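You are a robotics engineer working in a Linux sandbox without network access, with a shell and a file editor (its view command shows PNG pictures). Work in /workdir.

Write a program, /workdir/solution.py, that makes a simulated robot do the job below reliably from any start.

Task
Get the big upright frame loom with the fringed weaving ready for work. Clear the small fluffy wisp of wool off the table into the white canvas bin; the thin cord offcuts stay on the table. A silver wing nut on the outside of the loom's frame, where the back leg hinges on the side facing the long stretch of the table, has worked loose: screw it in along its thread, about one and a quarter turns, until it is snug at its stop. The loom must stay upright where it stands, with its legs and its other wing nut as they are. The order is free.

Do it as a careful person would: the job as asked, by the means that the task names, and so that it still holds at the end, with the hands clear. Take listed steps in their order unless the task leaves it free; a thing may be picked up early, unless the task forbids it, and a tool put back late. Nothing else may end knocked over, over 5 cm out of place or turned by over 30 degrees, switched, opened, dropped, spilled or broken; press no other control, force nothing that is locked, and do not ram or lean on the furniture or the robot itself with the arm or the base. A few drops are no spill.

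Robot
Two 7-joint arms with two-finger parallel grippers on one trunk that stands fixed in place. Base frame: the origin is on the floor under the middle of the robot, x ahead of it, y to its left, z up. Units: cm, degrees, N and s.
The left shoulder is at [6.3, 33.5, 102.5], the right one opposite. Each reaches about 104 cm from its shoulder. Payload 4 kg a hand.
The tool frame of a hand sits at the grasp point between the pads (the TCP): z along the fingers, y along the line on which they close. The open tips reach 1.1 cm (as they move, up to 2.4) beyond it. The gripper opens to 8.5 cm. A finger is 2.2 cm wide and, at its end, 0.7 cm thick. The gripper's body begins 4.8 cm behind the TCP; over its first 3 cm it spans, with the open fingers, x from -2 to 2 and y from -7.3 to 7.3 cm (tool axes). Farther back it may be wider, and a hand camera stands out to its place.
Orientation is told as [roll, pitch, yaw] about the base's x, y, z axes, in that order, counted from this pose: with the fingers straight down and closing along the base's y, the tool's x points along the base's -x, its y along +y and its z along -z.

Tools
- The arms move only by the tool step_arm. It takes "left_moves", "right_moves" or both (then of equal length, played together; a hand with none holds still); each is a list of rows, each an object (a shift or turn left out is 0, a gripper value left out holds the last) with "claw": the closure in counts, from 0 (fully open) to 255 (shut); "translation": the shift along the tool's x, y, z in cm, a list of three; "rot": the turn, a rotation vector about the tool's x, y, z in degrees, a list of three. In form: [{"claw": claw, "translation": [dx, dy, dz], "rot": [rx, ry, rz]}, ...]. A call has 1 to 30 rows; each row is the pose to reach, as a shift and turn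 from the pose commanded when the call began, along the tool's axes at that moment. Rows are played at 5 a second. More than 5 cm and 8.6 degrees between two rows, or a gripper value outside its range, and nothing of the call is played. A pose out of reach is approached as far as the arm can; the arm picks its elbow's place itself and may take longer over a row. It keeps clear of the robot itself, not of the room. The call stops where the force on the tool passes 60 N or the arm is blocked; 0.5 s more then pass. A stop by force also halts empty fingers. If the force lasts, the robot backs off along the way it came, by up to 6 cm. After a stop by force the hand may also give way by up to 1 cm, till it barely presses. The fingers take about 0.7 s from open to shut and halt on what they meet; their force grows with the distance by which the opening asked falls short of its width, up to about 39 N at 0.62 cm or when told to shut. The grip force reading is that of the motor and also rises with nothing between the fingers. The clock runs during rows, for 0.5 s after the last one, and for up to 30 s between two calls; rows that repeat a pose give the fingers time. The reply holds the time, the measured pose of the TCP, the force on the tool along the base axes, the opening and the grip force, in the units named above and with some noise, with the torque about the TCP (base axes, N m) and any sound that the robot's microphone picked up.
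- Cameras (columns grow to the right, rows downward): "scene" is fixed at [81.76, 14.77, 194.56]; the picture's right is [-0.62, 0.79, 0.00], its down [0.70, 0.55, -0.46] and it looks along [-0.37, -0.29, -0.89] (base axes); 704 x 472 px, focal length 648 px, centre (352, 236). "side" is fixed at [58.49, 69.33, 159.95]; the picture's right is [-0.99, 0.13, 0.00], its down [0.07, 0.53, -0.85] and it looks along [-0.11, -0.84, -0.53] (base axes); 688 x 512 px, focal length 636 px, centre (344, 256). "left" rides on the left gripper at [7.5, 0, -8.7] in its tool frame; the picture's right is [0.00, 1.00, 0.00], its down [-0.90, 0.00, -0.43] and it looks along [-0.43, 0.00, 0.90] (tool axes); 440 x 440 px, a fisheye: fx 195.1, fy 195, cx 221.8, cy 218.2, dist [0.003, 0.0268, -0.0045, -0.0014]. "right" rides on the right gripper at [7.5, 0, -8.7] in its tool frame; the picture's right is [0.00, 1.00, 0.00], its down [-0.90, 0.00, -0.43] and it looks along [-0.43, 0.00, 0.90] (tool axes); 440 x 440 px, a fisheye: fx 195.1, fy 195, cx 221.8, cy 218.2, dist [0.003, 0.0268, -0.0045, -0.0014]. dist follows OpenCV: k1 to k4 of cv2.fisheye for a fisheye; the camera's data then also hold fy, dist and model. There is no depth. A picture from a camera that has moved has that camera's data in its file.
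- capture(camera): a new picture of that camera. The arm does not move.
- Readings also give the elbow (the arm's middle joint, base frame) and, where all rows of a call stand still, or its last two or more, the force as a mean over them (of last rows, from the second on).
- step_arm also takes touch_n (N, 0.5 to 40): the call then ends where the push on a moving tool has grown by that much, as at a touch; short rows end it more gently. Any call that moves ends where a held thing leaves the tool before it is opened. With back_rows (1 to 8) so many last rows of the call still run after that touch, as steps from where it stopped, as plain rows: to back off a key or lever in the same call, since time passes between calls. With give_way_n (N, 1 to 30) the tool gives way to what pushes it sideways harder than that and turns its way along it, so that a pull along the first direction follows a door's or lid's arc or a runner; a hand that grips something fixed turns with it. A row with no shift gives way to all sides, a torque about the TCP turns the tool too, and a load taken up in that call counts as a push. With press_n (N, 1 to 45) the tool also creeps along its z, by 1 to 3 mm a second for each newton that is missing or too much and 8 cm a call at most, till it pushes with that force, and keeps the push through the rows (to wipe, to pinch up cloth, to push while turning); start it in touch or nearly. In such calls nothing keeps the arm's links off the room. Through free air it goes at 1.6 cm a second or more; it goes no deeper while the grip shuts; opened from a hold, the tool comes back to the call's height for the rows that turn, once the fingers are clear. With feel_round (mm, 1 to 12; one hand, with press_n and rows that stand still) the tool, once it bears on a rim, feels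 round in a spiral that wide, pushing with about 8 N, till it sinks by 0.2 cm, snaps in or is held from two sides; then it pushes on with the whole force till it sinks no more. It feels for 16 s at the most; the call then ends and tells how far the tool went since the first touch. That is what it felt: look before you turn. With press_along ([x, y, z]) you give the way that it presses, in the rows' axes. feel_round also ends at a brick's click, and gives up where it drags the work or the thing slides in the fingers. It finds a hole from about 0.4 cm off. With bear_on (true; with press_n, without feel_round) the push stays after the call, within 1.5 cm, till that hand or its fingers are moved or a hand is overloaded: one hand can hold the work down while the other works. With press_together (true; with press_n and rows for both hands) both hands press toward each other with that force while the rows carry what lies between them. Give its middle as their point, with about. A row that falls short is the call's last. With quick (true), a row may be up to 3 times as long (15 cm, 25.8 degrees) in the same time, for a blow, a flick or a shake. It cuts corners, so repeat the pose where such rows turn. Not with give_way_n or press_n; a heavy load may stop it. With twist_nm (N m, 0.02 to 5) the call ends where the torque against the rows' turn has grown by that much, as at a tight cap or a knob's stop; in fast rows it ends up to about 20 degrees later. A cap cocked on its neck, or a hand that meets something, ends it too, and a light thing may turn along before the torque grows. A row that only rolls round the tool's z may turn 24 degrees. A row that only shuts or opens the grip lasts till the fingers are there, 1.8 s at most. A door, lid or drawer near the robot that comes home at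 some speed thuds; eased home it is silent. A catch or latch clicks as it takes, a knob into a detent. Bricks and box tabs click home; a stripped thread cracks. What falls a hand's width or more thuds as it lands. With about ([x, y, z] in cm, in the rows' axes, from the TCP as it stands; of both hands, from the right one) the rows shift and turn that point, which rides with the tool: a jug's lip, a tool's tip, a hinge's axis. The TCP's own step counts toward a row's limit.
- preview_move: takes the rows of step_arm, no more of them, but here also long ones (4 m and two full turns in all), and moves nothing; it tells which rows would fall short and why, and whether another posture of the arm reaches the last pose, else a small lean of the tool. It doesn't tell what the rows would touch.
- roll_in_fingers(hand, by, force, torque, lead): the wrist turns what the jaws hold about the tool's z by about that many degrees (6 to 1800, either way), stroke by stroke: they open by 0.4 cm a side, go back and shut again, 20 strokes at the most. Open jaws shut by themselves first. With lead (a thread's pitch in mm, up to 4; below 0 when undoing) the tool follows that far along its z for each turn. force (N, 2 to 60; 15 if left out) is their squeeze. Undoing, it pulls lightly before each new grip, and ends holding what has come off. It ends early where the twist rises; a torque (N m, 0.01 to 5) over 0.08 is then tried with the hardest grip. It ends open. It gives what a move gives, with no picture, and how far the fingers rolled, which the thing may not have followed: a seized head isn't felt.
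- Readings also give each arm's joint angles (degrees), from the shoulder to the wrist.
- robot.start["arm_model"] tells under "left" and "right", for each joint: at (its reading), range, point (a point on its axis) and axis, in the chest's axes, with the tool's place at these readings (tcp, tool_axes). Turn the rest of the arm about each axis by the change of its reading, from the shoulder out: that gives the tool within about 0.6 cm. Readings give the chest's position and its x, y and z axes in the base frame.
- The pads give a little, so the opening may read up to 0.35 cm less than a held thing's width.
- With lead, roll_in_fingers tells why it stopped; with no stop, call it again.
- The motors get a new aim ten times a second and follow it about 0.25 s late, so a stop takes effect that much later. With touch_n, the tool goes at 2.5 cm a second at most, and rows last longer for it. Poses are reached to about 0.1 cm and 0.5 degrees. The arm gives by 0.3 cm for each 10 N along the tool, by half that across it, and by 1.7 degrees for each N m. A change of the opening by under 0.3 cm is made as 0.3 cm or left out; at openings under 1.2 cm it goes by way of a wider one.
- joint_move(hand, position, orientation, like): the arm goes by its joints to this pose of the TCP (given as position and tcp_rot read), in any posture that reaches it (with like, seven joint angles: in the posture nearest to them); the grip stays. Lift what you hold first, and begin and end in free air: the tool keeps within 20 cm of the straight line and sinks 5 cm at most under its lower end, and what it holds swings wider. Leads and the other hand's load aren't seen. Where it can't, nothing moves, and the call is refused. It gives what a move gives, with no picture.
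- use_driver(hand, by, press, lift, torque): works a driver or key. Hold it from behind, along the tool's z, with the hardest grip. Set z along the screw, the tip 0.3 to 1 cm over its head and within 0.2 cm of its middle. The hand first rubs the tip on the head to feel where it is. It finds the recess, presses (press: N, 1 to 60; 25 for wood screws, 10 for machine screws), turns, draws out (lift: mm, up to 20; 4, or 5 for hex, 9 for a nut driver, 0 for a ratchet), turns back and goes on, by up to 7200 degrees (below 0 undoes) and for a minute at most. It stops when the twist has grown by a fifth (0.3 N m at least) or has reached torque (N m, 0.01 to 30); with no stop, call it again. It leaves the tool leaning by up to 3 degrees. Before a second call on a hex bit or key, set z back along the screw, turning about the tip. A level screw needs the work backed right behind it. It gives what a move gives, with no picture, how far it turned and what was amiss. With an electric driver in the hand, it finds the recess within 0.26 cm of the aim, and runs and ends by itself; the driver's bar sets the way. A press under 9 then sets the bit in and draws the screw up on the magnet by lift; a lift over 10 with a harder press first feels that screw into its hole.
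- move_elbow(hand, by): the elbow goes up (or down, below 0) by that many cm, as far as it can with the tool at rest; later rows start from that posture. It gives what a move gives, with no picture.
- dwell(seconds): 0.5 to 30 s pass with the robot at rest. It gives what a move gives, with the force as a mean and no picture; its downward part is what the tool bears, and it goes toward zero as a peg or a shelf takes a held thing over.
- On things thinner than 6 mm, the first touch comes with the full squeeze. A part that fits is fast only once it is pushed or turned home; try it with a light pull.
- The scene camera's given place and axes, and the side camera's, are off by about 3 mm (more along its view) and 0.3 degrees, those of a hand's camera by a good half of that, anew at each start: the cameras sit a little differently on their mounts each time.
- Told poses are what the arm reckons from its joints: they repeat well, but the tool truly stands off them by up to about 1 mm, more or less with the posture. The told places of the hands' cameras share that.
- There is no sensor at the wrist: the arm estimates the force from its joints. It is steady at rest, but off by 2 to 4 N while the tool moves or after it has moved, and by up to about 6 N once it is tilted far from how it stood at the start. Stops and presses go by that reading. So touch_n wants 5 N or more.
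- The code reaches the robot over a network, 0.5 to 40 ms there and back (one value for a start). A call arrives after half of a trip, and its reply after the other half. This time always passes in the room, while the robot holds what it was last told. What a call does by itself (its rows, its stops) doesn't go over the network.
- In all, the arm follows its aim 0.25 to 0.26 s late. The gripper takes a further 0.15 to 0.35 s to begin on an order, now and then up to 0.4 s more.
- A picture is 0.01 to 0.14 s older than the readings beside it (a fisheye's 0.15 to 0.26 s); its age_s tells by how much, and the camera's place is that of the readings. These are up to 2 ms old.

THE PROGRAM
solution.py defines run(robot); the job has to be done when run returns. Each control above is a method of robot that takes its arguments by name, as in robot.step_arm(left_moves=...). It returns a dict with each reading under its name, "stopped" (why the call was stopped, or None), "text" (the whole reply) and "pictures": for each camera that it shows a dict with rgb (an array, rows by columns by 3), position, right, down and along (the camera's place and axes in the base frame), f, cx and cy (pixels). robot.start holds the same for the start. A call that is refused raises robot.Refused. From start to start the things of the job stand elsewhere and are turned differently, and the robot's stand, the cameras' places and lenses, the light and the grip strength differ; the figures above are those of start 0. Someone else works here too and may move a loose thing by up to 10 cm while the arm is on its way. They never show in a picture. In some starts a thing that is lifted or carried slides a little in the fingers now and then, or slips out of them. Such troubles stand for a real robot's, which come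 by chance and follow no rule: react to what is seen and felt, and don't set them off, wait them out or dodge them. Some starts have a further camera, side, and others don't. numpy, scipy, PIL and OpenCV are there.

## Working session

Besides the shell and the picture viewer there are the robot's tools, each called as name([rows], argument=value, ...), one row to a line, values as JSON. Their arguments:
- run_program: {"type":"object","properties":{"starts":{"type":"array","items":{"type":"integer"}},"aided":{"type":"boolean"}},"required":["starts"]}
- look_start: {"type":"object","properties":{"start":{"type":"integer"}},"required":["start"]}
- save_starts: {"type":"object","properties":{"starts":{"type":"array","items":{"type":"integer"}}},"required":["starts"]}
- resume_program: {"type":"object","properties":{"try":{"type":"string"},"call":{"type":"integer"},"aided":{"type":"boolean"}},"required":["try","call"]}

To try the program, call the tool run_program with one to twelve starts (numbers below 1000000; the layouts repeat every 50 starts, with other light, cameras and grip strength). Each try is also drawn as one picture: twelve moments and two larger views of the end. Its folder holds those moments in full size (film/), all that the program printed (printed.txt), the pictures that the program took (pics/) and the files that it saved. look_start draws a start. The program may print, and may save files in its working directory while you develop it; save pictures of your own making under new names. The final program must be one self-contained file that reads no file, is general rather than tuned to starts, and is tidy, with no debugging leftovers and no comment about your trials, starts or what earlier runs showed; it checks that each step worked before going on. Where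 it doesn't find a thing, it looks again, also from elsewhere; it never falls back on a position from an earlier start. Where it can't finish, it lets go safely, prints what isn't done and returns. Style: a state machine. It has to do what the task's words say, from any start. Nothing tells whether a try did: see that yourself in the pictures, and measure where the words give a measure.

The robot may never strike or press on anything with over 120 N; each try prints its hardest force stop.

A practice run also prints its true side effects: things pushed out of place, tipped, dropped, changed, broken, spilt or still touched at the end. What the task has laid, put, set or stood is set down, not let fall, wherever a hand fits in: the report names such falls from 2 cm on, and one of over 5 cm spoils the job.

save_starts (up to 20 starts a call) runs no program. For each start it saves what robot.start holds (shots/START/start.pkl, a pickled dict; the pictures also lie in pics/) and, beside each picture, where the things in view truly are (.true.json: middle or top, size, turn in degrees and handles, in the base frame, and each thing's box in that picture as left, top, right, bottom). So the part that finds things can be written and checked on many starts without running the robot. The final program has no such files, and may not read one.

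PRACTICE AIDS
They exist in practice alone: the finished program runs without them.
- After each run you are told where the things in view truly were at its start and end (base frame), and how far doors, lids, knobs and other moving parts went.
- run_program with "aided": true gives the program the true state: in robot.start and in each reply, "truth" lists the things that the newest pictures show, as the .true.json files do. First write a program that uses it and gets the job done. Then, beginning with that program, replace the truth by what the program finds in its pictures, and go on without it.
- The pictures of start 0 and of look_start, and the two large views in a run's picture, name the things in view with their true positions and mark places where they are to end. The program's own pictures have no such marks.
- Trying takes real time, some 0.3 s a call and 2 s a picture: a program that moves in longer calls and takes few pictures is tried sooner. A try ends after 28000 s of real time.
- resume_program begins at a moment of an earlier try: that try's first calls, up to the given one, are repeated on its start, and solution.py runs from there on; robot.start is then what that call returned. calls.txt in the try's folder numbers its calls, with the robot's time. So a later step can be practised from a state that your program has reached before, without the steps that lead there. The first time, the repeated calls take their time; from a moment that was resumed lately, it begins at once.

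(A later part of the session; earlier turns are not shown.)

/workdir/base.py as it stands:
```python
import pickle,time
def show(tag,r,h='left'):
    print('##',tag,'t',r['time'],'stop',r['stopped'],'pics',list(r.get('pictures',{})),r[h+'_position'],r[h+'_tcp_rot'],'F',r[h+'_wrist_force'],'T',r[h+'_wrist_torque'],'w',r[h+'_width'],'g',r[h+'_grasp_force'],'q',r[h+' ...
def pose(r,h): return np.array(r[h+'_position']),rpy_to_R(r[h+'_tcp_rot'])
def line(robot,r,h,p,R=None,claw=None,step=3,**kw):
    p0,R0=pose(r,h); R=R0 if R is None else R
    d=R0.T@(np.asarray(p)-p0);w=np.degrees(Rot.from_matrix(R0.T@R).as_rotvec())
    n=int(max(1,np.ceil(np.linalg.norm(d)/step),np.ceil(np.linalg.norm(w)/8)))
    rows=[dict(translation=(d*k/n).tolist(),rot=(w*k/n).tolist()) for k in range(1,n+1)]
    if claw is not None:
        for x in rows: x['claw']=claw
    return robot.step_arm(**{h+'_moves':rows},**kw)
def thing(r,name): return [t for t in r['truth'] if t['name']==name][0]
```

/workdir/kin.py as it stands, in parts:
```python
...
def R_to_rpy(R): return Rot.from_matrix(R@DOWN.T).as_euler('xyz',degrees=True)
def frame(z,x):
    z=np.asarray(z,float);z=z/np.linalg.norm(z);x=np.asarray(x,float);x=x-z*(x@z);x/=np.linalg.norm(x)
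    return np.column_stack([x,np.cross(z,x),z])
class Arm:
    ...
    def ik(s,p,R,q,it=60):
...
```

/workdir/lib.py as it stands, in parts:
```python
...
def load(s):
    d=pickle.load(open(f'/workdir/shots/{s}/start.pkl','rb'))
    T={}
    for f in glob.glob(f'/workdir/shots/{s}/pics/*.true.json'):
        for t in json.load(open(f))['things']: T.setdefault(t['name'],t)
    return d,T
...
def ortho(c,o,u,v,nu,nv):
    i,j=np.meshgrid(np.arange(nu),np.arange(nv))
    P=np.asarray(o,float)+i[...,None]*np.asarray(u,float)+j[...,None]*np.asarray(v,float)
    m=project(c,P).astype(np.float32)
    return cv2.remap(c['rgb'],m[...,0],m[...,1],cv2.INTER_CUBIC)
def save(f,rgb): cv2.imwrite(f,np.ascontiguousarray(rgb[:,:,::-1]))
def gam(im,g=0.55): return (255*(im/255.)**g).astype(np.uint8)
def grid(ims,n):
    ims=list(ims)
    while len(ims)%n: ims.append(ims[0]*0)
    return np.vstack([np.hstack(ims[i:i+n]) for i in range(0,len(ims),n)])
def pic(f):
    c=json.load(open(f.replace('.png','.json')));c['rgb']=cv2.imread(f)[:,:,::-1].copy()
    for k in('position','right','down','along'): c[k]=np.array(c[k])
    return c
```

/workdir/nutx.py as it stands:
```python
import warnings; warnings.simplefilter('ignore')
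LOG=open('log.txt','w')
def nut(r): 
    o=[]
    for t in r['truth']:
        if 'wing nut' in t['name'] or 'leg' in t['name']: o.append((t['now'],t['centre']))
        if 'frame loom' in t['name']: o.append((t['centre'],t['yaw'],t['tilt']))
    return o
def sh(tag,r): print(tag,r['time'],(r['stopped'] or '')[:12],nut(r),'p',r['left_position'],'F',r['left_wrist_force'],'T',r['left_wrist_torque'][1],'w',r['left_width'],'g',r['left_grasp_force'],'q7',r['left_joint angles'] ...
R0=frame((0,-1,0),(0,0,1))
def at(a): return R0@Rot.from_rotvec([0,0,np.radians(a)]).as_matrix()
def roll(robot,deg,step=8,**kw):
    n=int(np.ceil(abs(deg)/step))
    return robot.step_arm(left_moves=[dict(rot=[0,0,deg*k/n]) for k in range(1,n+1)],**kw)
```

run_program(starts=[9], aided=true)

```text
start 9: the program ran to its end; ended at 120 s after 70 calls; force stops 0; side effects: loom leg left was forced against its lock; picture: runs/008_start9/film.png
truly, at the start (base frame, cm): wisp of wool middle [82.5, -23.0, 76.1], turned -27.0 degrees; left wing nut middle [56.4, -18.8, 112.8], turned to 450.0 degrees (shut 0.0, open 450.0); frame loom middle [51.8, -42.5, 102.8], turned -90.0 degrees; chunky yarn ball middle [52.2, 5.2, 91.8], turned -90.0 degrees; left loom leg middle [64.0, -19.9, 95.0], turned to 48.0 degrees (shut 0.0, open 80.0); cotton fringe cord middle [37.2, -28.1, 80.8]; canvas storage bin middle [52.1, 12.8, 86.5], turned -90.0 degrees; cotton fringe cord middle [37.3, -29.0, 81.0]; cotton fringe cord middle [37.0, -26.3, 80.3]; cotton fringe cord middle [36.8, -24.3, 79.8]; cotton warp spool middle [42.6, -7.3, 82.5], turned -90.0 degrees; coil of white roving middle [51.6, 9.8, 82.5], turned -90.0 degrees; cotton fringe cord middle [37.1, -31.1, 80.9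]
truly, at the end (base frame, cm): wisp of wool middle [82.9, -23.1, 76.1], turned -26.0 degrees; left wing nut middle [58.5, -19.1, 111.8], turned to 40.8 degrees (shut 0.0, open 450.0); left loom leg middle [67.1, -20.4, 94.5], turned to 54.6 degrees (shut 0.0, open 80.0); frame loom middle [52.6, -42.6, 102.1], turned -92.0 degrees; chunky yarn ball middle [52.2, 5.2, 91.8], turned -90.0 degrees; cotton warp spool middle [42.6, -7.3, 82.5], turned -90.0 degrees; cord offcut middle [57.1, -10.5, 75.4]; cord offcut middle [53.8, -11.7, 75.4]; cord offcut middle [64.1, -8.6, 75.5]; cord offcut middle [61.8, -6.5, 75.3]; cotton fringe cord middle [37.4, -27.8, 81.0]; cord offcut middle [59.1, -5.2, 75.4]; cotton fringe cord middle [37.1, -25.9, 80.5]; cotton fringe cord middle [37.4, -28.6, 81.1]; cotton fringe cord middle [37.0, -24.0, 80.0]; cotton fringe cord middle [37.2, -30.7, 81.0]
truly, parts that move: left wing nut turns from 0 (shut) to 450 (open) degrees: 450 at the start, 40.8 to 450 on the way, 40.8 at the end; left loom leg turns from 0 (shut) to 80 (open) degrees: 48 at the start, 47.5 to 54.6 on the way, 54.6 at the end
```

```bash
cd /workdir; for d in $(ls -d runs/* | tail -1); do echo $d; cat $d/log.txt; done
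```

```text
runs/008_start9
shut 14.8  [(450.0, [56.4, -18.8, 112.8]), (47.9, [64.0, -19.9, 95.0]), ([51.8, -42.5, 102.8], -90.0, 0)] p [56.33, -16.61, 112.78] F [-2.5, -0.2, 3.5] T 0.04 w 0.92 g 40.7 q7 -23.1
back 15.5  [(450.0, [56.4, -18.8, 112.8]), (47.9, [64.0, -19.9, 95.0]), ([51.8, -42.5, 102.8], -90.0, 0)] p [56.33, -16.61, 112.78] F [-4.5, -0.6, 3.5] T 0.04 w 0.92 g 40.7 q7 -23.4
turn 20.8  [(281.1, [56.4, -18.8, 112.8]), (47.9, [64.0, -19.9, 95.0]), ([51.8, -42.5, 102.8], -90.0, 0)] p [56.36, -16.5, 112.66] F [-1.9, 0.0, 3.7] T 0.17 w 0.87 g 40.6 q7 156.7
open 24.7  [(281.1, [56.4, -18.8, 112.8]), (48.0, [64.0, -19.9, 95.0]), ([51.8, -42.5, 102.8], -90.0, 0)] p [56.51, -16.49, 112.75] F [0.0, -1.7, 3.2] T 0.05 w 3.25 g 0.0 q7 156.3
shut 33.2  [(281.1, [56.4, -18.8, 112.8]), (47.9, [64.0, -19.9, 95.0]), ([51.8, -42.5, 102.8], -90.0, 0)] p [56.33, -16.59, 112.76] F [-2.6, -1.1, 3.6] T 0.16 w 0.92 g 40.7 q7 -34.4
back 33.9  [(281.1, [56.4, -18.8, 112.8]), (47.9, [64.0, -19.9, 95.0]), ([51.8, -42.5, 102.8], -90.0, 0)] p [56.33, -16.59, 112.76] F [-2.7, -3.0, 3.5] T 0.15 w 0.92 g 41.0 q7 -34.6
turn 39.1  [(114.3, [56.5, -18.8, 112.9]), (47.5, [64.0, -19.9, 95.0]), ([51.8, -42.5, 102.9], -90.0, 0)] p [56.44, -16.45, 112.74] F [1.4, -2.3, 3.0] T 0.13 w 0.84 g 40.4 q7 145.5
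open 42.7  [(113.9, [57.9, -18.8, 112.2]), (52.0, [66.1, -19.9, 94.7]), ([52.7, -42.5, 102.4], -90.0, 2)] p [56.44, -16.5, 112.87] F [1.0, -0.4, 2.3] T 0.17 w 3.25 g 1.1 q7 146.1
shut 48.0  [(113.9, [58.0, -18.8, 112.2]), (52.2, [66.2, -19.9, 94.7]), ([52.8, -42.5, 102.4], -91.0, 2)] p [57.92, -16.63, 112.12] F [-0.7, -1.1, 3.8] T 0.08 w 0.92 g 40.7 q7 134.0
back 49.8  [(114.1, [56.5, -18.7, 112.6]), (52.2, [64.9, -19.5, 95.2]), ([52.0, -42.4, 102.6], -89.0, 2)] p [56.41, -16.49, 112.62] F [0.4, 0.1, -4.4] T 0.12 w 0.87 g 40.7 q7 134.6
turn 53.0  [(57.5, [56.5, -18.9, 112.9]), (52.1, [65.4, -20.0, 95.7]), ([51.6, -42.5, 102.9], -91.0, 0)] p [56.29, -16.59, 112.87] F [-3.3, -0.7, -2.2] T 0.39 w 0.84 g 40.9 q7 175.0
turn8 53.9  [(49.3, [56.7, -18.9, 112.8]), (52.1, [65.7, -20.1, 95.7]), ([51.7, -42.5, 102.9], -91.0, 0)] p [56.42, -16.55, 112.81] F [-1.6, -4.7, -2.0] T 0.34 w 0.84 g 41.0 q7 175.3
turn8 55.4  [(49.2, [56.7, -18.9, 112.9]), (52.1, [65.7, -20.1, 95.8]), ([51.7, -42.5, 102.9], -91.0, 0)] p [56.45, -16.59, 112.85] F [-2.6, -3.2, -3.9] T 0.42 w 0.84 g 40.7 q7 175.5
turn8 56.1  [(48.4, [56.8, -19.0, 112.9]), (52.1, [65.8, -20.2, 95.8]), ([51.7, -42.6, 102.9], -91.0, 0)] p [56.53, -16.69, 112.9] F [-2.2, -1.6, -3.3] T 0.4 w 0.84 g 41.1 q7 175.4
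turn8 56.9  [(47.5, [56.9, -19.1, 113.0]), (52.1, [66.0, -20.4, 95.9]), ([51.7, -42.6, 103.0], -92.0, 1)] p [56.61, -16.76, 112.95] F [-0.1, -1.5, -5.0] T 0.28 w 0.84 g 41.0 q7 175.3
turn8 57.7  [(46.7, [57.0, -19.2, 113.1]), (52.1, [66.1, -20.6, 96.1]), ([51.7, -42.7, 103.0], -92.0, 1)] p [56.67, -16.86, 113.04] F [0.0, -1.9, -2.8] T 0.36 w 0.84 g 40.8 q7 175.9
turn8 58.5  [(45.7, [57.1, -19.2, 113.1]), (52.1, [66.3, -20.7, 96.1]), ([51.7, -42.8, 103.1], -92.0, 1)] p [56.8, -16.92, 113.08] F [-1.1, -1.3, -1.1] T 0.34 w 0.84 g 41.0 q7 175.4
turn8 59.2  [(44.8, [57.1, -19.3, 113.1]), (52.1, [66.4, -20.8, 96.2]), ([51.7, -42.8, 103.1], -92.0, 1)] p [56.85, -16.98, 113.1] F [1.7, 0.4, -2.1] T 0.36 w 0.84 g 40.8 q7 175.8
turn8 60.1  [(42.7, [57.2, -19.5, 113.2]), (52.1, [66.5, -21.0, 96.3]), ([51.7, -43.0, 103.1], -93.0, 2)] p [56.95, -17.15, 113.17] F [2.6, -1.2, -2.4] T 0.38 w 0.84 g 41.0 q7 175.2
open 64.7  [(42.6, [57.2, -19.5, 113.2]), (52.1, [66.6, -21.1, 96.3]), ([51.7, -43.0, 103.2], -93.0, 2)] p [56.91, -17.19, 113.07] F [-0.7, -1.7, 2.8] T -0.02 w 3.19 g 0.1 q7 175.4
to 48 70.9  [(42.6, [57.1, -19.4, 113.2]), (52.1, [66.3, -20.9, 96.2]), ([51.6, -42.9, 103.1], -93.0, 1)] p [57.06, -17.11, 113.08] F [1.6, -1.8, 2.8] T 0.16 w 0.84 g 40.2 q7 175.4
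open 74.8  [(42.6, [60.2, -20.1, 111.9]), (54.2, [68.7, -21.8, 94.5]), ([53.3, -43.4, 102.2], -94.0, 3)] p [56.96, -17.14, 113.08] F [0.7, -2.2, 4.2] T 0.11 w 3.19 g 0.1 q7 175.4
to 46 85.0  [(41.0, [57.2, -19.4, 112.9]), (54.2, [66.4, -20.7, 95.9]), ([51.5, -42.9, 102.8], -92.0, 1)] p [57.09, -17.14, 112.84] F [-2.6, -2.9, -6.2] T 0.17 w 0.84 g 40.5 q7 175.3
open 88.8  [(41.0, [58.2, -19.0, 111.9]), (54.2, [66.7, -20.3, 94.5]), ([52.4, -42.5, 102.2], -92.0, 3)] p [57.13, -16.95, 112.98] F [-0.3, -0.5, 1.9] T 0.11 w 3.19 g 0.8 q7 175.5
to 44 96.8  [(40.9, [57.5, -19.0, 112.1]), (54.3, [66.3, -20.3, 94.9]), ([52.0, -42.6, 102.3], -91.0, 3)] p [57.52, -16.9, 112.06] F [-0.4, 0.7, -5.7] T 0.27 w 0.87 g 41.4 q7 175.3
open 100.9  [(40.9, [58.2, -19.0, 111.8]), (54.6, [66.9, -20.3, 94.6]), ([52.4, -42.6, 102.2], -91.0, 3)] p [57.5, -16.92, 112.1] F [1.1, -2.5, 2.9] T 0.12 w 3.11 g 0.1 q7 175.2
to 42 108.7  [(40.8, [57.3, -19.1, 112.5]), (54.6, [66.5, -20.4, 95.5]), ([51.8, -42.6, 102.6], -92.0, 2)] p [57.29, -16.85, 112.44] F [2.2, -0.1, -2.7] T 0.15 w 0.87 g 41.3 q7 175.3
open 113.5  [(40.8, [58.5, -19.1, 111.8]), (54.6, [67.1, -20.4, 94.5]), ([52.6, -42.6, 102.1], -92.0, 3)] p [57.37, -16.92, 112.31] F [2.1, -1.3, 2.9] T 0.08 w 3.19 g 0.1 q7 175.7
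out 119.8  [(40.8, [58.5, -19.1, 111.8]), (54.6, [67.1, -20.4, 94.5]), ([52.6, -42.6, 102.1], -92.0, 3)] p [57.37, -16.92, 112.3] F [2.4, -1.4, 2.9] T 0.07 w 3.19 g 0.0 q7 175.7
```

```bash
cd /workdir; cat > nutx2.py <<'E'
def arc(n,s):
    a=np.radians(s/2);b=np.radians(24)
    return n+41.4*np.array([np.sin(a)-np.sin(b),0,np.cos(a)-np.cos(b)])
class H:
    def __init__(s,robot,r,p,a): s.robot,s.r,s.p,s.a=robot,r,np.array(p,float),a
    def go(s,p=None,a=None,claw=None,step=.5,rstep=8,**kw):
        p=s.p if p is None else np.array(p,float);a=s.a if a is None else a
        d=at(s.a).T@(p-s.p);n=int(max(1,np.ceil(np.linalg.norm(d)/step),np.ceil(abs(a-s.a)/rstep)))
        rows=[dict(translation=(d*k/n).tolist(),rot=[0,0,(a-s.a)*k/n]) for k in range(1,n+1)]
        if claw is not None:
            for x in rows: x['claw']=claw
        s.r=s.robot.step_arm(left_moves=rows,**kw);s.p,s.a=p,a
        if s.r['stopped']:
            s.p,R=pose(s.r,'left');s.a=a+np.degrees(Rot.from_matrix(at(a).T@R).as_rotvec()[2])
        return s.r
    def claw(s,c): s.r=s.robot.step_arm(left_moves=[dict(claw=c)]);return s.r
    def dwell(s,t): s.r=s.robot.dwell(seconds=t);return s.r
    def nut(s): return thing(s.r,'left wing nut')
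    def grip(s,lo=-170,y=2.75):
        t=s.nut();p=np.array(t['pivot'])
        a=24+450-t['now']+(thing(s.r,'left loom leg')['now']-48)/2
        a=(a+133-lo)%180+lo-133
        s.go(s.p*[1,0,1]+[0,p[1]+5,0],claw=190);s.go(p+[0,5,0],step=2)
        s.go(a=a,rstep=20);s.go(p+[0,y,0],step=.7);s.claw(255);sh('shut',s.r)
def begin(robot):
    r=robot.start
    n=np.array(thing(r,'left wing nut')['pivot'])
    r=robot.joint_move(hand='left',position=(n+[0,8,0]).tolist(),orientation=R_to_rpy(at(-156)).tolist(),like=[4,48,-28,84,-90,59,-23])
    robot.capture(camera='left');r=robot.dwell(seconds=.5)
    return n,H(robot,r,n+[0,8,0],-156)
E
cat kin.py base.py nutx.py nutx2.py > solution.py; cat >> solution.py <<'E'
def run(robot):
    n,h=begin(robot);Y=np.array([0,2.75,0])
    def lift():
        h.go(arc(n,45)+Y,step=.3);h.dwell(1);sh('  lift',h.r)
        h.go(n+Y,step=.3);sh('  down',h.r)
    h.grip();lift()
    for k in range(3):
        h.go(a=h.a+60);lift()
    h.claw(160);h.dwell(1);sh('open',h.r)
    h.grip(-60);h.go(n+Y,step=.3);sh('back',h.r)
    for k in range(3):
        h.go(a=h.a+40);lift()
    h.claw(160);h.dwell(1);sh('open',h.r)
    h.grip();h.go(n+Y,step=.3);sh('back',h.r)
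    for k in range(3):
        h.go(a=h.a+45);lift()
    for j in range(12):
        h.go(a=h.a+6,rstep=3);sh('turn6',h.r)
        if h.nut()['now']<0.3: break
    for j in range(3): h.go(a=h.a+4,rstep=2);sh('over4',h.r)
    h.claw(160);h.dwell(1);sh('open',h.r)
    h.go(h.p+[0,4,0]);h.dwell(3);sh('out',h.r)
    robot.capture(camera='side')
E
```

```text
(no output)
```

run_program(starts=[7], aided=true)

```text
start 7: the program ran to its end; ended at 121 s after 77 calls; force stops 0; side effects: none; picture: runs/009_start7/film.png
truly, at the start (base frame, cm): wisp of wool middle [79.8, -20.9, 76.1], turned 91.0 degrees; canvas storage bin top [51.8, 13.0, 75.9], turned -90.0 degrees; left wing nut middle [56.4, -18.8, 112.8], turned to 450.0 degrees (shut 0.0, open 450.0); chunky yarn ball middle [52.2, 5.2, 91.8], turned -90.0 degrees; frame loom middle [51.8, -42.5, 102.8], turned -90.0 degrees; left loom leg middle [64.0, -19.9, 95.0], turned to 48.0 degrees (shut 0.0, open 80.0); canvas storage bin middle [52.1, 12.8, 86.5], turned -90.0 degrees; cotton warp spool middle [42.6, -7.3, 82.5], turned -90.0 degrees; cotton fringe cord middle [37.2, -28.1, 80.8]; cotton fringe cord middle [37.0, -26.3, 80.3]; cotton fringe cord middle [37.3, -29.0, 81.0]; coil of white roving middle [51.6, 9.8, 82.5], turned -90.0 degrees; cotton fringe cord middle [36.8, -24.3, 79.8]
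truly, at the end (base frame, cm): wisp of wool middle [79.8, -20.9, 76.1], turned 91.0 degrees; canvas storage bin top [51.8, 13.0, 75.9], turned -90.0 degrees; left wing nut middle [58.1, -18.3, 111.9], turned to -0.0 degrees (shut 0.0, open 450.0); left loom leg middle [66.6, -19.6, 94.5], turned to 53.8 degrees (shut 0.0, open 80.0); chunky yarn ball middle [52.2, 5.2, 91.8], turned -90.0 degrees; frame loom middle [52.4, -41.9, 102.2], turned -91.0 degrees; cotton warp spool middle [42.6, -7.3, 82.5], turned -90.0 degrees; cord offcut middle [57.1, -10.5, 75.4]; cord offcut middle [53.8, -11.7, 75.4]; coil of white roving middle [51.6, 9.8, 82.5], turned -90.0 degrees; cord offcut middle [64.1, -8.6, 75.5]; cord offcut middle [61.8, -6.5, 75.3]; canvas storage bin middle [52.1, 12.8, 86.5], turned -90.0 degrees; cotton fringe cord middle [36.9, -23.5, 79.9]; cotton fringe cord middle [37.1, -25.4, 80.4]; cotton fringe cord middle [37.3, -27.2, 80.9]
truly, parts that move: left wing nut turns from 0 (shut) to 450 (open) degrees: 450 at the start, -0 to 450 on the way, -0 at the end; left loom leg turns from 0 (shut) to 80 (open) degrees: 48 at the start, 44.8 to 54.4 on the way, 53.8 at the end
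```

```bash
cd /workdir; for d in $(ls -d runs/* | tail -1); do echo $d; cat $d/log.txt | tr -d ',()[]'; done
```

```text
runs/009_start7
shut 16.1  450.0 56.4 -18.8 112.8 47.9 64.0 -19.9 95.0 51.8 -42.5 102.8 -90.0 0 p 56.36 -16.57 112.77 F -1.7 3.0 0.9 T 0.25 w 0.92 g 29.9 q7 -22.9
  lift 18.9  450.0 55.4 -18.7 113.1 46.7 62.8 -19.6 95.1 51.3 -42.5 103.0 -89.0 0 p 55.4 -16.47 113.07 F 0.0 3.9 -6.4 T 0.18 w 0.88 g 29.7 q7 -22.1
  down 20.3  450.0 56.4 -18.8 112.7 48.4 64.1 -19.8 95.0 51.8 -42.5 102.8 -90.0 0 p 56.38 -16.49 112.73 F -1.2 5.3 -3.3 T 0.23 w 0.88 g 29.2 q7 -22.8
  lift 25.3  400.7 55.5 -18.9 113.1 46.7 62.8 -19.7 95.2 51.3 -42.6 103.0 -89.0 0 p 55.4 -16.5 113.12 F -0.3 4.8 -5.7 T 0.22 w 0.84 g 30.1 q7 37.6
  down 26.6  400.5 56.5 -18.9 112.7 48.6 64.3 -20.0 94.9 51.8 -42.6 102.7 -90.0 0 p 56.45 -16.55 112.69 F -1.4 4.7 -5.3 T 0.29 w 0.84 g 29.9 q7 36.8
  lift 31.6  344.4 55.5 -19.0 113.2 46.3 62.7 -19.9 95.2 51.2 -42.7 103.0 -89.0 0 p 55.44 -16.52 113.1 F 0.7 3.1 -5.2 T 0.11 w 0.79 g 29.9 q7 98.3
  down 33.0  343.9 56.3 -19.0 112.8 48.1 64.0 -20.1 95.0 51.7 -42.7 102.8 -90.0 0 p 56.31 -16.51 112.73 F -0.6 2.7 -4.9 T 0.12 w 0.79 g 29.8 q7 97.4
  lift 38.0  270.7 55.6 -19.0 113.0 47.3 63.1 -19.9 95.1 51.3 -42.8 102.9 -89.0 0 p 55.59 -16.32 113.0 F 0.5 4.6 -6.5 T 0.18 w 0.2 g 24.7 q7 158.2
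  down 39.3  270.7 56.4 -19.2 112.7 48.4 64.1 -20.2 95.0 51.7 -42.9 102.8 -90.0 0 p 56.41 -16.46 112.72 F -0.4 4.8 -5.4 T 0.15 w 0.2 g 24.6 q7 157.3
open 43.0  270.6 57.9 -19.3 112.1 52.9 66.3 -20.4 94.6 52.6 -43.0 102.3 -91.0 3 p 56.39 -16.45 112.71 F -0.4 2.2 -1.5 T 0.19 w 3.19 g 0.1 q7 157.3
shut 51.2  268.0 57.9 -19.3 112.0 53.0 66.4 -20.5 94.6 52.6 -43.0 102.3 -91.0 3 p 57.89 -17.08 112.1 F -1.1 2.7 -0.3 T 0.31 w 0.88 g 29.7 q7 -22.2
back 53.0  268.0 56.5 -19.0 112.4 51.3 64.5 -19.9 94.8 51.8 -42.8 102.5 -89.0 2 p 56.39 -16.63 112.57 F -1.7 1.0 -8.6 T 0.32 w 0.84 g 29.4 q7 -21.1
  lift 57.4  229.2 55.7 -19.3 113.0 47.2 63.1 -20.2 95.1 51.2 -43.0 102.9 -90.0 0 p 55.35 -16.59 113.19 F -2.7 1.7 -4.0 T 0.14 w 0.2 g 25.2 q7 19.7
  down 58.7  228.6 56.8 -19.3 112.6 49.5 64.6 -20.4 94.9 51.8 -42.9 102.7 -90.0 1 p 56.4 -16.57 112.74 F -2.2 1.2 -3.3 T 0.24 w 0.2 g 24.9 q7 18.7
  lift 63.3  189.3 55.7 -19.3 113.3 46.0 62.8 -20.1 95.3 51.2 -43.0 103.1 -90.0 1 p 55.34 -16.64 113.22 F -2.4 0.6 -8.6 T 0.23 w 0.2 g 24.9 q7 59.4
  down 64.6  189.1 56.8 -19.3 112.9 47.9 64.4 -20.4 95.0 51.8 -42.9 102.8 -91.0 0 p 56.47 -16.55 112.75 F -1.7 2.2 -8.0 T 0.0 w 0.2 g 23.9 q7 58.3
  lift 69.0  148.9 55.6 -19.3 113.6 44.9 62.3 -19.9 95.4 51.2 -42.8 103.2 -89.0 1 p 55.36 -16.55 113.29 F -1.4 2.6 -3.7 T 0.2 w 0.2 g 24.8 q7 100.0
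  down 70.4  148.5 56.6 -19.2 113.1 47.3 63.9 -20.1 95.2 51.8 -42.8 102.9 -90.0 1 p 56.42 -16.51 112.78 F -1.6 3.5 -5.6 T 0.19 w 0.2 g 24.7 q7 98.8
open 73.7  146.4 57.8 -19.0 112.1 52.9 66.2 -20.2 94.6 52.6 -42.7 102.3 -91.0 3 p 56.46 -16.4 112.77 F 1.4 4.1 -1.7 T 0.09 w 3.23 g 0.4 q7 99.0
shut 82.1  146.4 57.5 -18.9 111.8 54.4 66.2 -20.0 94.5 52.1 -42.6 102.2 -91.0 3 p 57.77 -16.83 112.19 F 0.2 1.6 2.1 T -0.06 w 0.97 g 29.3 q7 -77.8
back 83.8  146.7 56.4 -18.5 112.0 53.7 64.9 -19.5 94.6 51.6 -42.3 102.2 -89.0 3 p 56.62 -16.33 112.33 F 1.2 5.6 -6.2 T 0.27 w 0.88 g 29.6 q7 -76.7
  lift 88.4  111.6 55.6 -18.8 112.7 53.3 64.3 -19.6 95.4 51.0 -42.5 102.7 -89.0 2 p 55.44 -16.56 113.15 F 0.2 0.8 -8.4 T 0.34 w 0.88 g 29.8 q7 -31.1
  down 89.8  111.6 56.6 -18.8 112.3 53.2 65.3 -19.9 95.0 51.5 -42.5 102.4 -90.0 2 p 56.46 -16.57 112.76 F -0.1 0.6 -7.9 T 0.22 w 0.88 g 29.4 q7 -32.3
  lift 95.1  68.6 55.9 -18.9 113.0 53.2 65.4 -20.3 96.2 50.8 -42.5 103.0 -92.0 1 p 55.42 -16.58 113.29 F 0.0 2.2 -7.5 T 0.23 w 0.84 g 29.5 q7 14.0
  down 96.5  68.6 56.7 -19.0 112.7 53.2 65.9 -20.3 95.6 51.3 -42.5 102.8 -92.0 0 p 56.28 -16.62 112.95 F -1.7 2.7 -5.1 T 0.37 w 0.88 g 30.0 q7 12.6
  lift 101.2  29.1 55.8 -19.1 113.5 53.2 65.8 -20.6 97.0 50.5 -42.5 103.4 -93.0 3 p 55.34 -16.61 113.42 F -1.5 0.9 -2.7 T 0.52 w 0.92 g 29.9 q7 59.1
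  down 102.5  28.0 56.8 -19.1 113.1 53.2 66.4 -20.7 96.3 51.1 -42.5 103.1 -93.0 1 p 56.38 -16.68 113.01 F -1.4 1.9 -2.3 T 0.64 w 0.92 g 30.1 q7 58.1
turn6 103.6  22.5 56.9 -19.1 113.1 53.2 66.4 -20.7 96.3 51.2 -42.5 103.0 -93.0 1 p 56.43 -16.64 112.94 F -1.3 -0.1 -2.9 T 0.47 w 0.92 g 29.9 q7 63.7
turn6 104.6  22.4 56.9 -19.1 113.1 53.2 66.4 -20.7 96.3 51.2 -42.5 103.0 -93.0 1 p 56.44 -16.62 112.97 F -0.7 1.4 -2.0 T 0.41 w 1.03 g 29.8 q7 69.5
turn6 105.6  16.6 56.9 -19.1 113.1 53.2 66.4 -20.7 96.3 51.2 -42.5 103.0 -93.0 1 p 56.44 -16.61 112.92 F 0.7 2.1 -3.6 T 0.39 w 1.03 g 30.1 q7 76.4
turn6 106.6  11.5 56.8 -19.1 113.1 53.2 66.3 -20.7 96.3 51.1 -42.6 103.1 -93.0 1 p 56.4 -16.62 112.89 F -1.1 2.2 -3.7 T 0.61 w 1.03 g 29.5 q7 82.1
turn6 107.6  5.5 56.8 -19.1 113.1 53.2 66.3 -20.7 96.3 51.1 -42.6 103.1 -93.0 1 p 56.43 -16.62 112.86 F -1.1 2.3 -5.2 T 0.58 w 1.03 g 29.6 q7 88.3
turn6 108.6  -0.0 56.8 -19.1 113.1 53.2 66.3 -20.7 96.3 51.1 -42.6 103.1 -93.0 1 p 56.44 -16.62 112.84 F -1.2 2.5 -7.4 T 0.68 w 1.03 g 29.6 q7 93.7
over4 109.5  -0.0 56.7 -19.2 113.3 53.2 66.4 -20.9 96.6 50.9 -42.6 103.2 -94.0 2 p 56.32 -16.71 112.96 F -3.0 3.0 -5.8 T 0.78 w 1.17 g 30.5 q7 97.5
over4 110.5  -0.0 56.8 -19.2 113.3 53.1 66.5 -20.9 96.6 50.9 -42.6 103.2 -94.0 2 p 56.33 -16.67 112.93 F -1.3 -0.9 -6.0 T 0.7 w 1.23 g 30.3 q7 101.6
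over4 111.4  -0.0 56.8 -19.2 113.3 53.1 66.5 -20.9 96.7 50.9 -42.6 103.2 -94.0 2 p 56.33 -16.67 112.87 F -2.0 -0.2 -5.4 T 0.75 w 1.36 g 29.4 q7 105.7
open 114.1  -0.0 57.5 -19.0 112.7 53.1 66.6 -20.5 95.7 51.6 -42.4 102.8 -93.0 0 p 56.44 -16.52 112.77 F 0.5 2.7 -5.0 T 0.3 w 3.23 g 1.6 q7 105.7
out 120.5  -0.0 58.1 -18.3 111.9 53.8 66.6 -19.6 94.5 52.4 -41.9 102.2 -91.0 3 p 56.4 -12.59 112.83 F -3.2 1.8 0.1 T 0.15 w 3.19 g 0.0 q7 106.2
```

```bash
cd /workdir; ls runs/009_start7/pics; python3 -c "
from lib import *
fs=sorted(glob.glob('runs/009_start7/pics/*side.png'))
n=np.array([56.4,-19.3,112.8]);b=[]
for f in fs:
    c=pic(f);s=.07
    im=gam(ortho(c,n+[-15,-45.8,20],[s,0,0],[0,0,-s],640,860),.6)
    for x in range(-10,31,10):
        r=int((x+15)/s); cv2.line(im,(r,0),(r,860),(0,255,255)); cv2.putText(im,str(x),(r+2,12),0,.4,(255,255,0))
    for z in range(-30,21,10):
        r=int((20-z)/s); cv2.line(im,(0,r),(640,r),(0,255,255))
    b.append(im)
save('/tmp/a.png',grid(b,2))
"
```

```text
000_left.json
000_left.png
000_right.json
000_right.png
000_scene.json
000_scene.png
000_side.json
000_side.png
003_left.json
003_left.png
096_side.json
096_side.png
```

View /tmp/a.png

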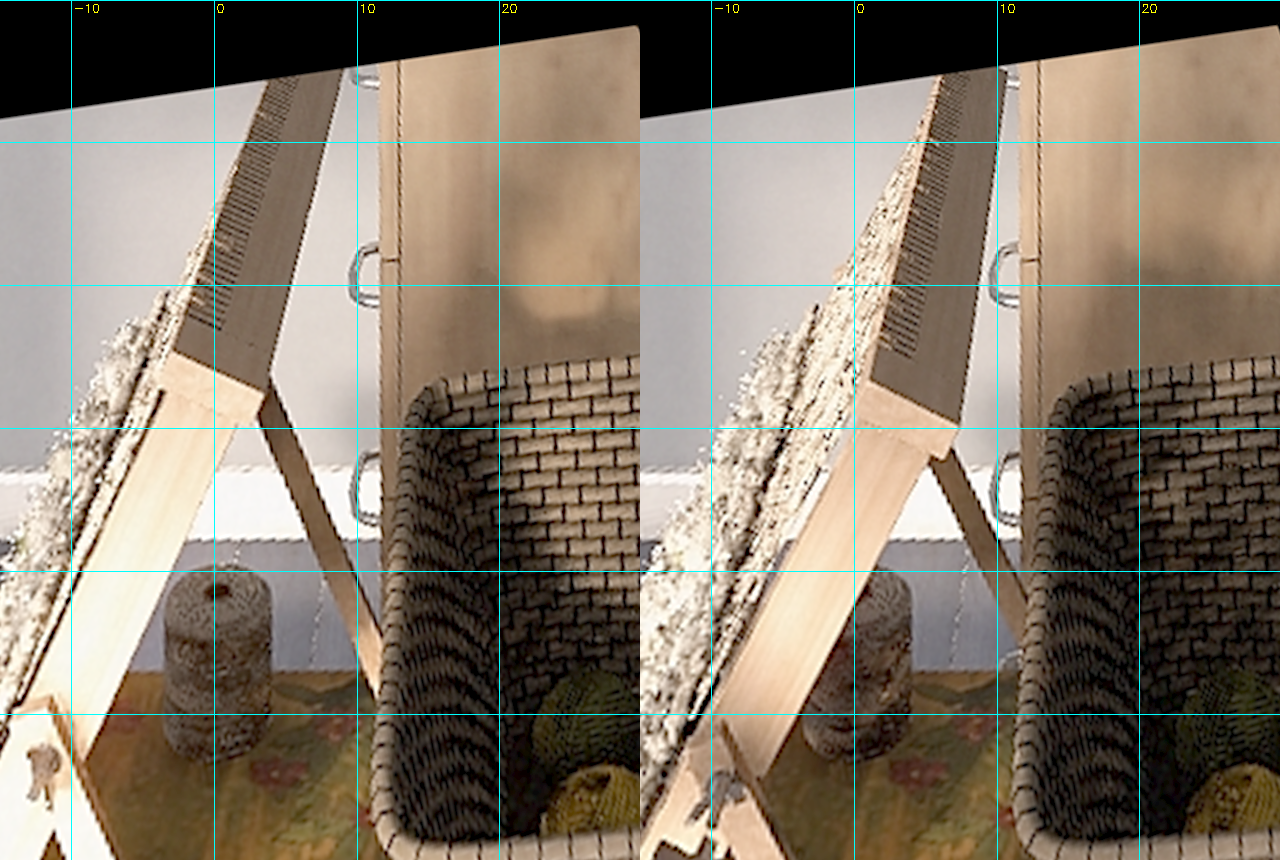

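```bash
cd /workdir; python3 -c "
from lib import *
b=[]
U=np.array([np.sin(np.radians(24)),0,np.cos(np.radians(24))]);N=np.array([-U[2],0,U[0]])
for st,cam in [(15,'scene'),(24,'right'),(0,'right'),(14,'side'),(31,'side'),(33,'side')]:
    d,T=load(st);n=np.array(T['left wing nut']['pivot'])
    c=d['pictures'][cam];s=.09;print(st,c['position']-n)
    im=gam(ortho(c,n+N*1.8+U*22+[0,4,0],[0,-s,0],-U*s,620,520),.8)
    for y in range(0,51,5):
        r=int((y+4)/s); cv2.line(im,(r,0),(r,30),(0,255,255)); cv2.putText(im,str(-y),(r+2,12),0,.4,(255,255,0))
    for z in range(-20,21,5):
        r=int((22-z)/s); cv2.line(im,(0,r),(30,r),(0,255,255));cv2.putText(im,str(z),(2,r-2),0,.4,(255,255,0))
    b.append(im)
save('/tmp/a.png',grid(b,3))
"
```

```text
15 [ 8.34  2.32 85.08]
24 [-35.78 -40.87  19.78]
0 [-33.4    2.21  19.74]
14 [-45.4   87.65  91.42]
31 [-61.67 140.95  91.  ]
33 [-34.99 -53.88  97.84]
```

View /tmp/a.png

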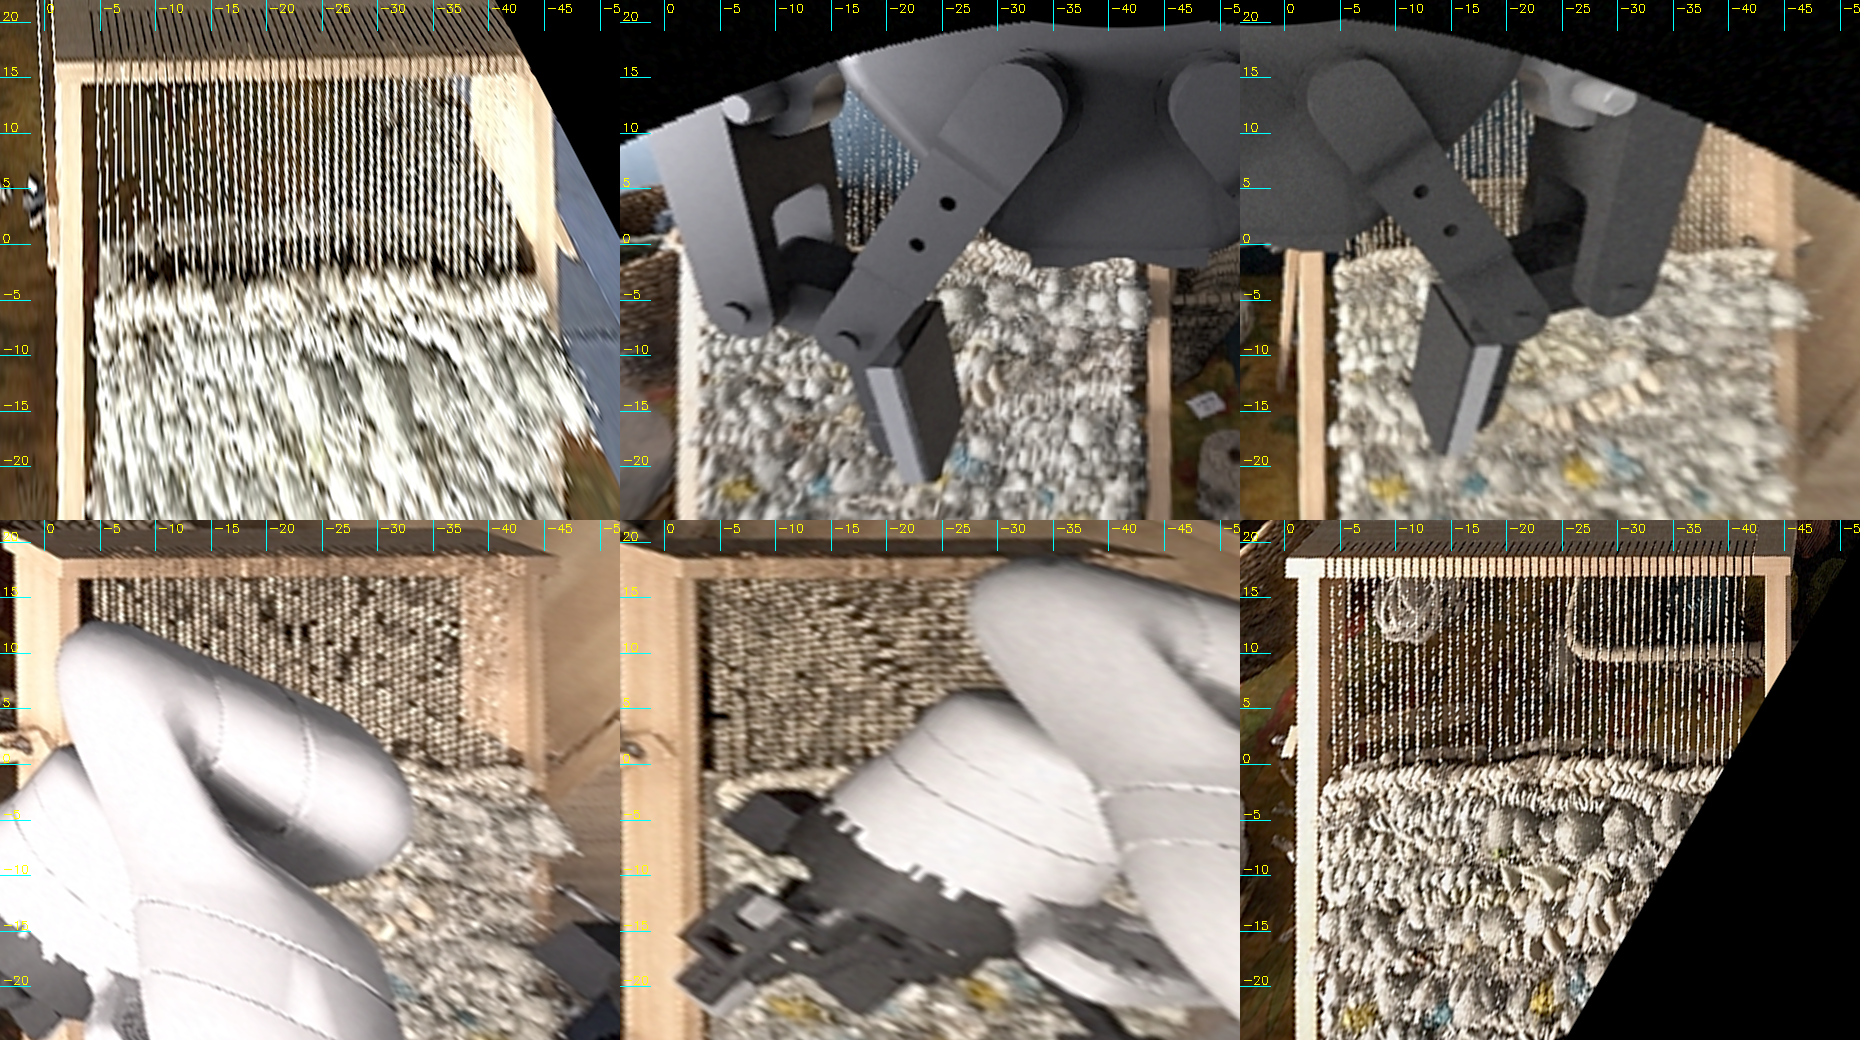

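```bash
cd /workdir; cat kin.py base.py nutx.py nutx2.py > solution.py; cat >> solution.py <<'E'
U=np.array([np.sin(np.radians(24)),0,np.cos(np.radians(24))]);N=np.array([-U[2],0,U[0]])
def run(robot):
    r=robot.start;Y=np.array([0,2.7,0])
    v={36.99:0,36.51:1}[r['left_position'][0]]
    if v==0:
        n,h=begin(robot)
        for s in (45,46.5,47.5):
            h.grip();h.go(arc(n,s-2.5)+Y+[0,0,.1],step=.3);sh('up',h.r);h.go(arc(n,s)+Y-[0,0,.05],step=.1);h.dwell(1);sh('at',h.r)
            h.claw(160);h.dwell(1);sh('open',h.r)
        return
    n=np.array(thing(r,'left wing nut')['pivot'])
    R=frame(-N,U);b=n+U*10+[0,-44.2,0]+N*1.8
    a=Arm(r,'right');q,e=a.ik(b+N*10,R,a.at,200);print(q,e)
    r=robot.joint_move(hand='right',position=(b+N*10).tolist(),orientation=R_to_rpy(R).tolist(),like=q.tolist());show('jm',r,'right')
    robot.capture(camera='right')
    r=line(robot,r,'right',b+N*4,R,claw=180);r=robot.dwell(seconds=.5);robot.capture(camera='right')
    rr=r
    n,h=begin(robot)
    r=line(robot,rr,'right',b+N*.7,R,step=.4);show('in',r,'right');sh('in',r);robot.capture(camera='right')
    r=robot.step_arm(right_moves=[dict(claw=255)]);show('shut',r,'right');sh('hold',r);robot.capture(camera='right')
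    h.dwell(.5)
    for k in range(2):
        h.grip();h.go(a=h.a+185);sh('turn',h.r);h.claw(160);h.dwell(1);sh('open',h.r)
    h.grip();h.go(a=h.a+60);sh('turn',h.r)
    for j in range(12):
        h.go(a=h.a+8,rstep=4);sh('turn8',h.r)
        if h.nut()['now']<0.3: break
    for j in range(2): h.go(a=h.a+5,rstep=2.5);sh('over5',h.r)
    h.go(a=h.a-12,rstep=4);sh('ease',h.r)
    h.claw(160);h.dwell(1);sh('open',h.r);h.go(h.p+[0,4,0]);sh('out',h.r)
    r=robot.step_arm(right_moves=[dict(claw=180)]);sh('right open',r)
    r=line(robot,r,'right',b+N*6,R);r=robot.dwell(seconds=3);sh('right out',r)
E
```

```text
(no output)
```

run_program(starts=[0,1], aided=true)

```text
start 0: the program ran to its end; ended at 52 s after 33 calls; force stops 0; side effects: none; picture: runs/010_start0/film.png
truly, at the start (base frame, cm): wisp of wool middle [82.5, -30.6, 76.1], turned 70.0 degrees; left wing nut middle [56.4, -23.8, 112.8], turned to 450.0 degrees (shut 0.0, open 450.0); chunky yarn ball middle [52.2, 0.2, 91.8], turned -90.0 degrees; frame loom middle [51.8, -47.5, 102.8], turned -90.0 degrees; canvas storage bin middle [52.1, 7.8, 86.5], turned -90.0 degrees; coil of white roving middle [51.6, 4.8, 82.5], turned -90.0 degrees; left loom leg middle [64.0, -24.9, 95.0], turned to 48.0 degrees (shut 0.0, open 80.0); cotton warp spool middle [42.6, -12.3, 82.5], turned -90.0 degrees; cotton fringe cord middle [37.2, -33.1, 80.8]; cotton fringe cord middle [37.0, -31.3, 80.3]; cotton fringe cord middle [37.3, -34.0, 81.0]; cotton fringe cord middle [36.8, -29.3, 79.8]
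truly, at the end (base frame, cm): wisp of wool middle [82.5, -30.6, 76.1], turned 70.0 degrees; left wing nut middle [56.4, -23.8, 112.7], turned to 449.8 degrees (shut 0.0, open 450.0); left loom leg middle [64.2, -25.0, 94.9], turned to 48.6 degrees (shut 0.0, open 80.0); frame loom middle [51.6, -47.5, 102.7], turned -90.0 degrees; chunky yarn ball middle [52.2, 0.2, 91.8], turned -90.0 degrees; cotton warp spool middle [42.6, -12.3, 82.5], turned -90.0 degrees; cord offcut middle [53.8, -16.7, 75.4]; cord offcut middle [57.1, -15.5, 75.4]; cord offcut middle [64.1, -13.6, 75.5]; cotton fringe cord middle [37.1, -33.1, 80.8]; cotton fringe cord middle [36.9, -31.3, 80.3]; cord offcut middle [61.8, -11.5, 75.3]; cord offcut middle [59.1, -10.2, 75.4]; cotton fringe cord middle [37.2, -34.0, 80.9]; cotton fringe cord middle [36.7, -29.4, 79.8]; cotton fringe cord middle [37.0, -36.1, 80.9]
truly, parts that move: left wing nut turns from 0 (shut) to 450 (open) degrees: 450 at the start, 449.8 to 450 on the way, 449.8 at the end; left loom leg turns from 0 (shut) to 80 (open) degrees: 48 at the start, 45.3 to 52.5 on the way, 48.6 at the end

start 1: the program ran to its end; ended at 85 s after 53 calls; force stops 0; side effects: none; picture: runs/010_start1/film.png
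truly, at the start (base frame, cm): wisp of wool middle [71.4, -27.3, 76.1], turned 49.0 degrees; left wing nut middle [51.4, -18.8, 112.8], turned to 450.0 degrees (shut 0.0, open 450.0); chunky yarn ball middle [47.2, 5.2, 91.8], turned -90.0 degrees; frame loom middle [46.8, -42.5, 102.8], turned -90.0 degrees; left loom leg middle [59.0, -19.9, 95.0], turned to 48.0 degrees (shut 0.0, open 80.0); canvas storage bin middle [47.1, 12.8, 86.5], turned -90.0 degrees; coil of white roving middle [46.6, 9.8, 82.5], turned -90.0 degrees; cotton warp spool middle [37.6, -7.3, 82.5], turned -90.0 degrees; cotton fringe cord middle [32.2, -28.1, 80.8]; cotton fringe cord middle [32.3, -29.0, 81.0]; cotton fringe cord middle [32.0, -26.3, 80.3]; cotton fringe cord middle [31.8, -24.3, 79.8]; cotton fringe cord middle [32.1, -31.1, 80.9]
truly, at the end (base frame, cm): wisp of wool middle [71.4, -27.3, 76.1], turned 49.0 degrees; left wing nut middle [51.4, -18.8, 112.7], turned to -0.0 degrees (shut 0.0, open 450.0); right wing nut middle [51.3, -66.2, 112.7], turned to 120.0 degrees (shut 0.0, open 450.0); left loom leg middle [59.1, -19.9, 95.0], turned to 48.1 degrees (shut 0.0, open 80.0); chunky yarn ball middle [47.2, 5.2, 91.8], turned -90.0 degrees; right loom leg middle [59.0, -65.2, 95.0], turned to 48.1 degrees (shut 0.0, open 80.0); frame loom middle [46.7, -42.5, 102.8], turned -90.0 degrees; cotton warp spool middle [37.6, -7.3, 82.5], turned -90.0 degrees; coil of white roving middle [46.6, 9.8, 82.5], turned -90.0 degrees; cord offcut middle [54.1, -5.2, 75.4]; cord offcut middle [59.1, -8.6, 75.5]; cord offcut middle [56.8, -6.5, 75.3]; canvas storage bin middle [47.1, 12.8, 86.5], turned -90.0 degrees; cotton fringe cord middle [31.8, -24.3, 79.8]; cotton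 fringe cord middle [32.0, -26.3, 80.3]; cotton fringe cord middle [32.2, -28.0, 80.8]
truly, parts that move: left wing nut turns from 0 (shut) to 450 (open) degrees: 450 at the start, -0.2 to 450 on the way, -0 at the end; left loom leg turns from 0 (shut) to 80 (open) degrees: 48 at the start, 48 to 48.1 on the way, 48.1 at the end; right loom leg turns from 0 (shut) to 80 (open) degrees: 48 at the start, 48 to 48.1 on the way, 48.1 at the end; right wing nut turns from 0 (shut) to 450 (open) degrees: 120 at the start, 120 to 120 on the way, 120 at the end
[-12.09807674   0.54237978  60.841208    99.35763976 -68.30670128
  70.68831851  92.16348944] 0.0062213591918746265
## jm t 4.3 stop None pics [] [44.67, -63.55, 126.79] [0.0, 66.0, -179.9] F [0.8, 0.6, -0.7] T [0.29, -0.08, -0.41] w 8.53 g 0.0 q [-24.6, 0.8, 48.2, 99.0, -68.5, 70.7, 92.2]
## in t 18.9 stop None pics [] [53.21, -63.44, 122.96] [-0.3, 65.9, 179.6] F [1.0, 0.9, 1.3] T [0.1, 0.37, -0.3] w 2.51 g 0.0 q [-20.7, 8.5, 43.8, 99.4, -76.7, 62.0, 95.2]
## shut t 20.1 stop None pics [] [53.21, -63.58, 122.94] [0.3, 66.3, -179.7] F [-0.3, 0.0, 4.3] T [0.33, 0.78, -0.49] w 1.89 g 31.0 q [-21.1, 8.7, 43.8, 99.6, -77.4, 62.3, 96.2]
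```

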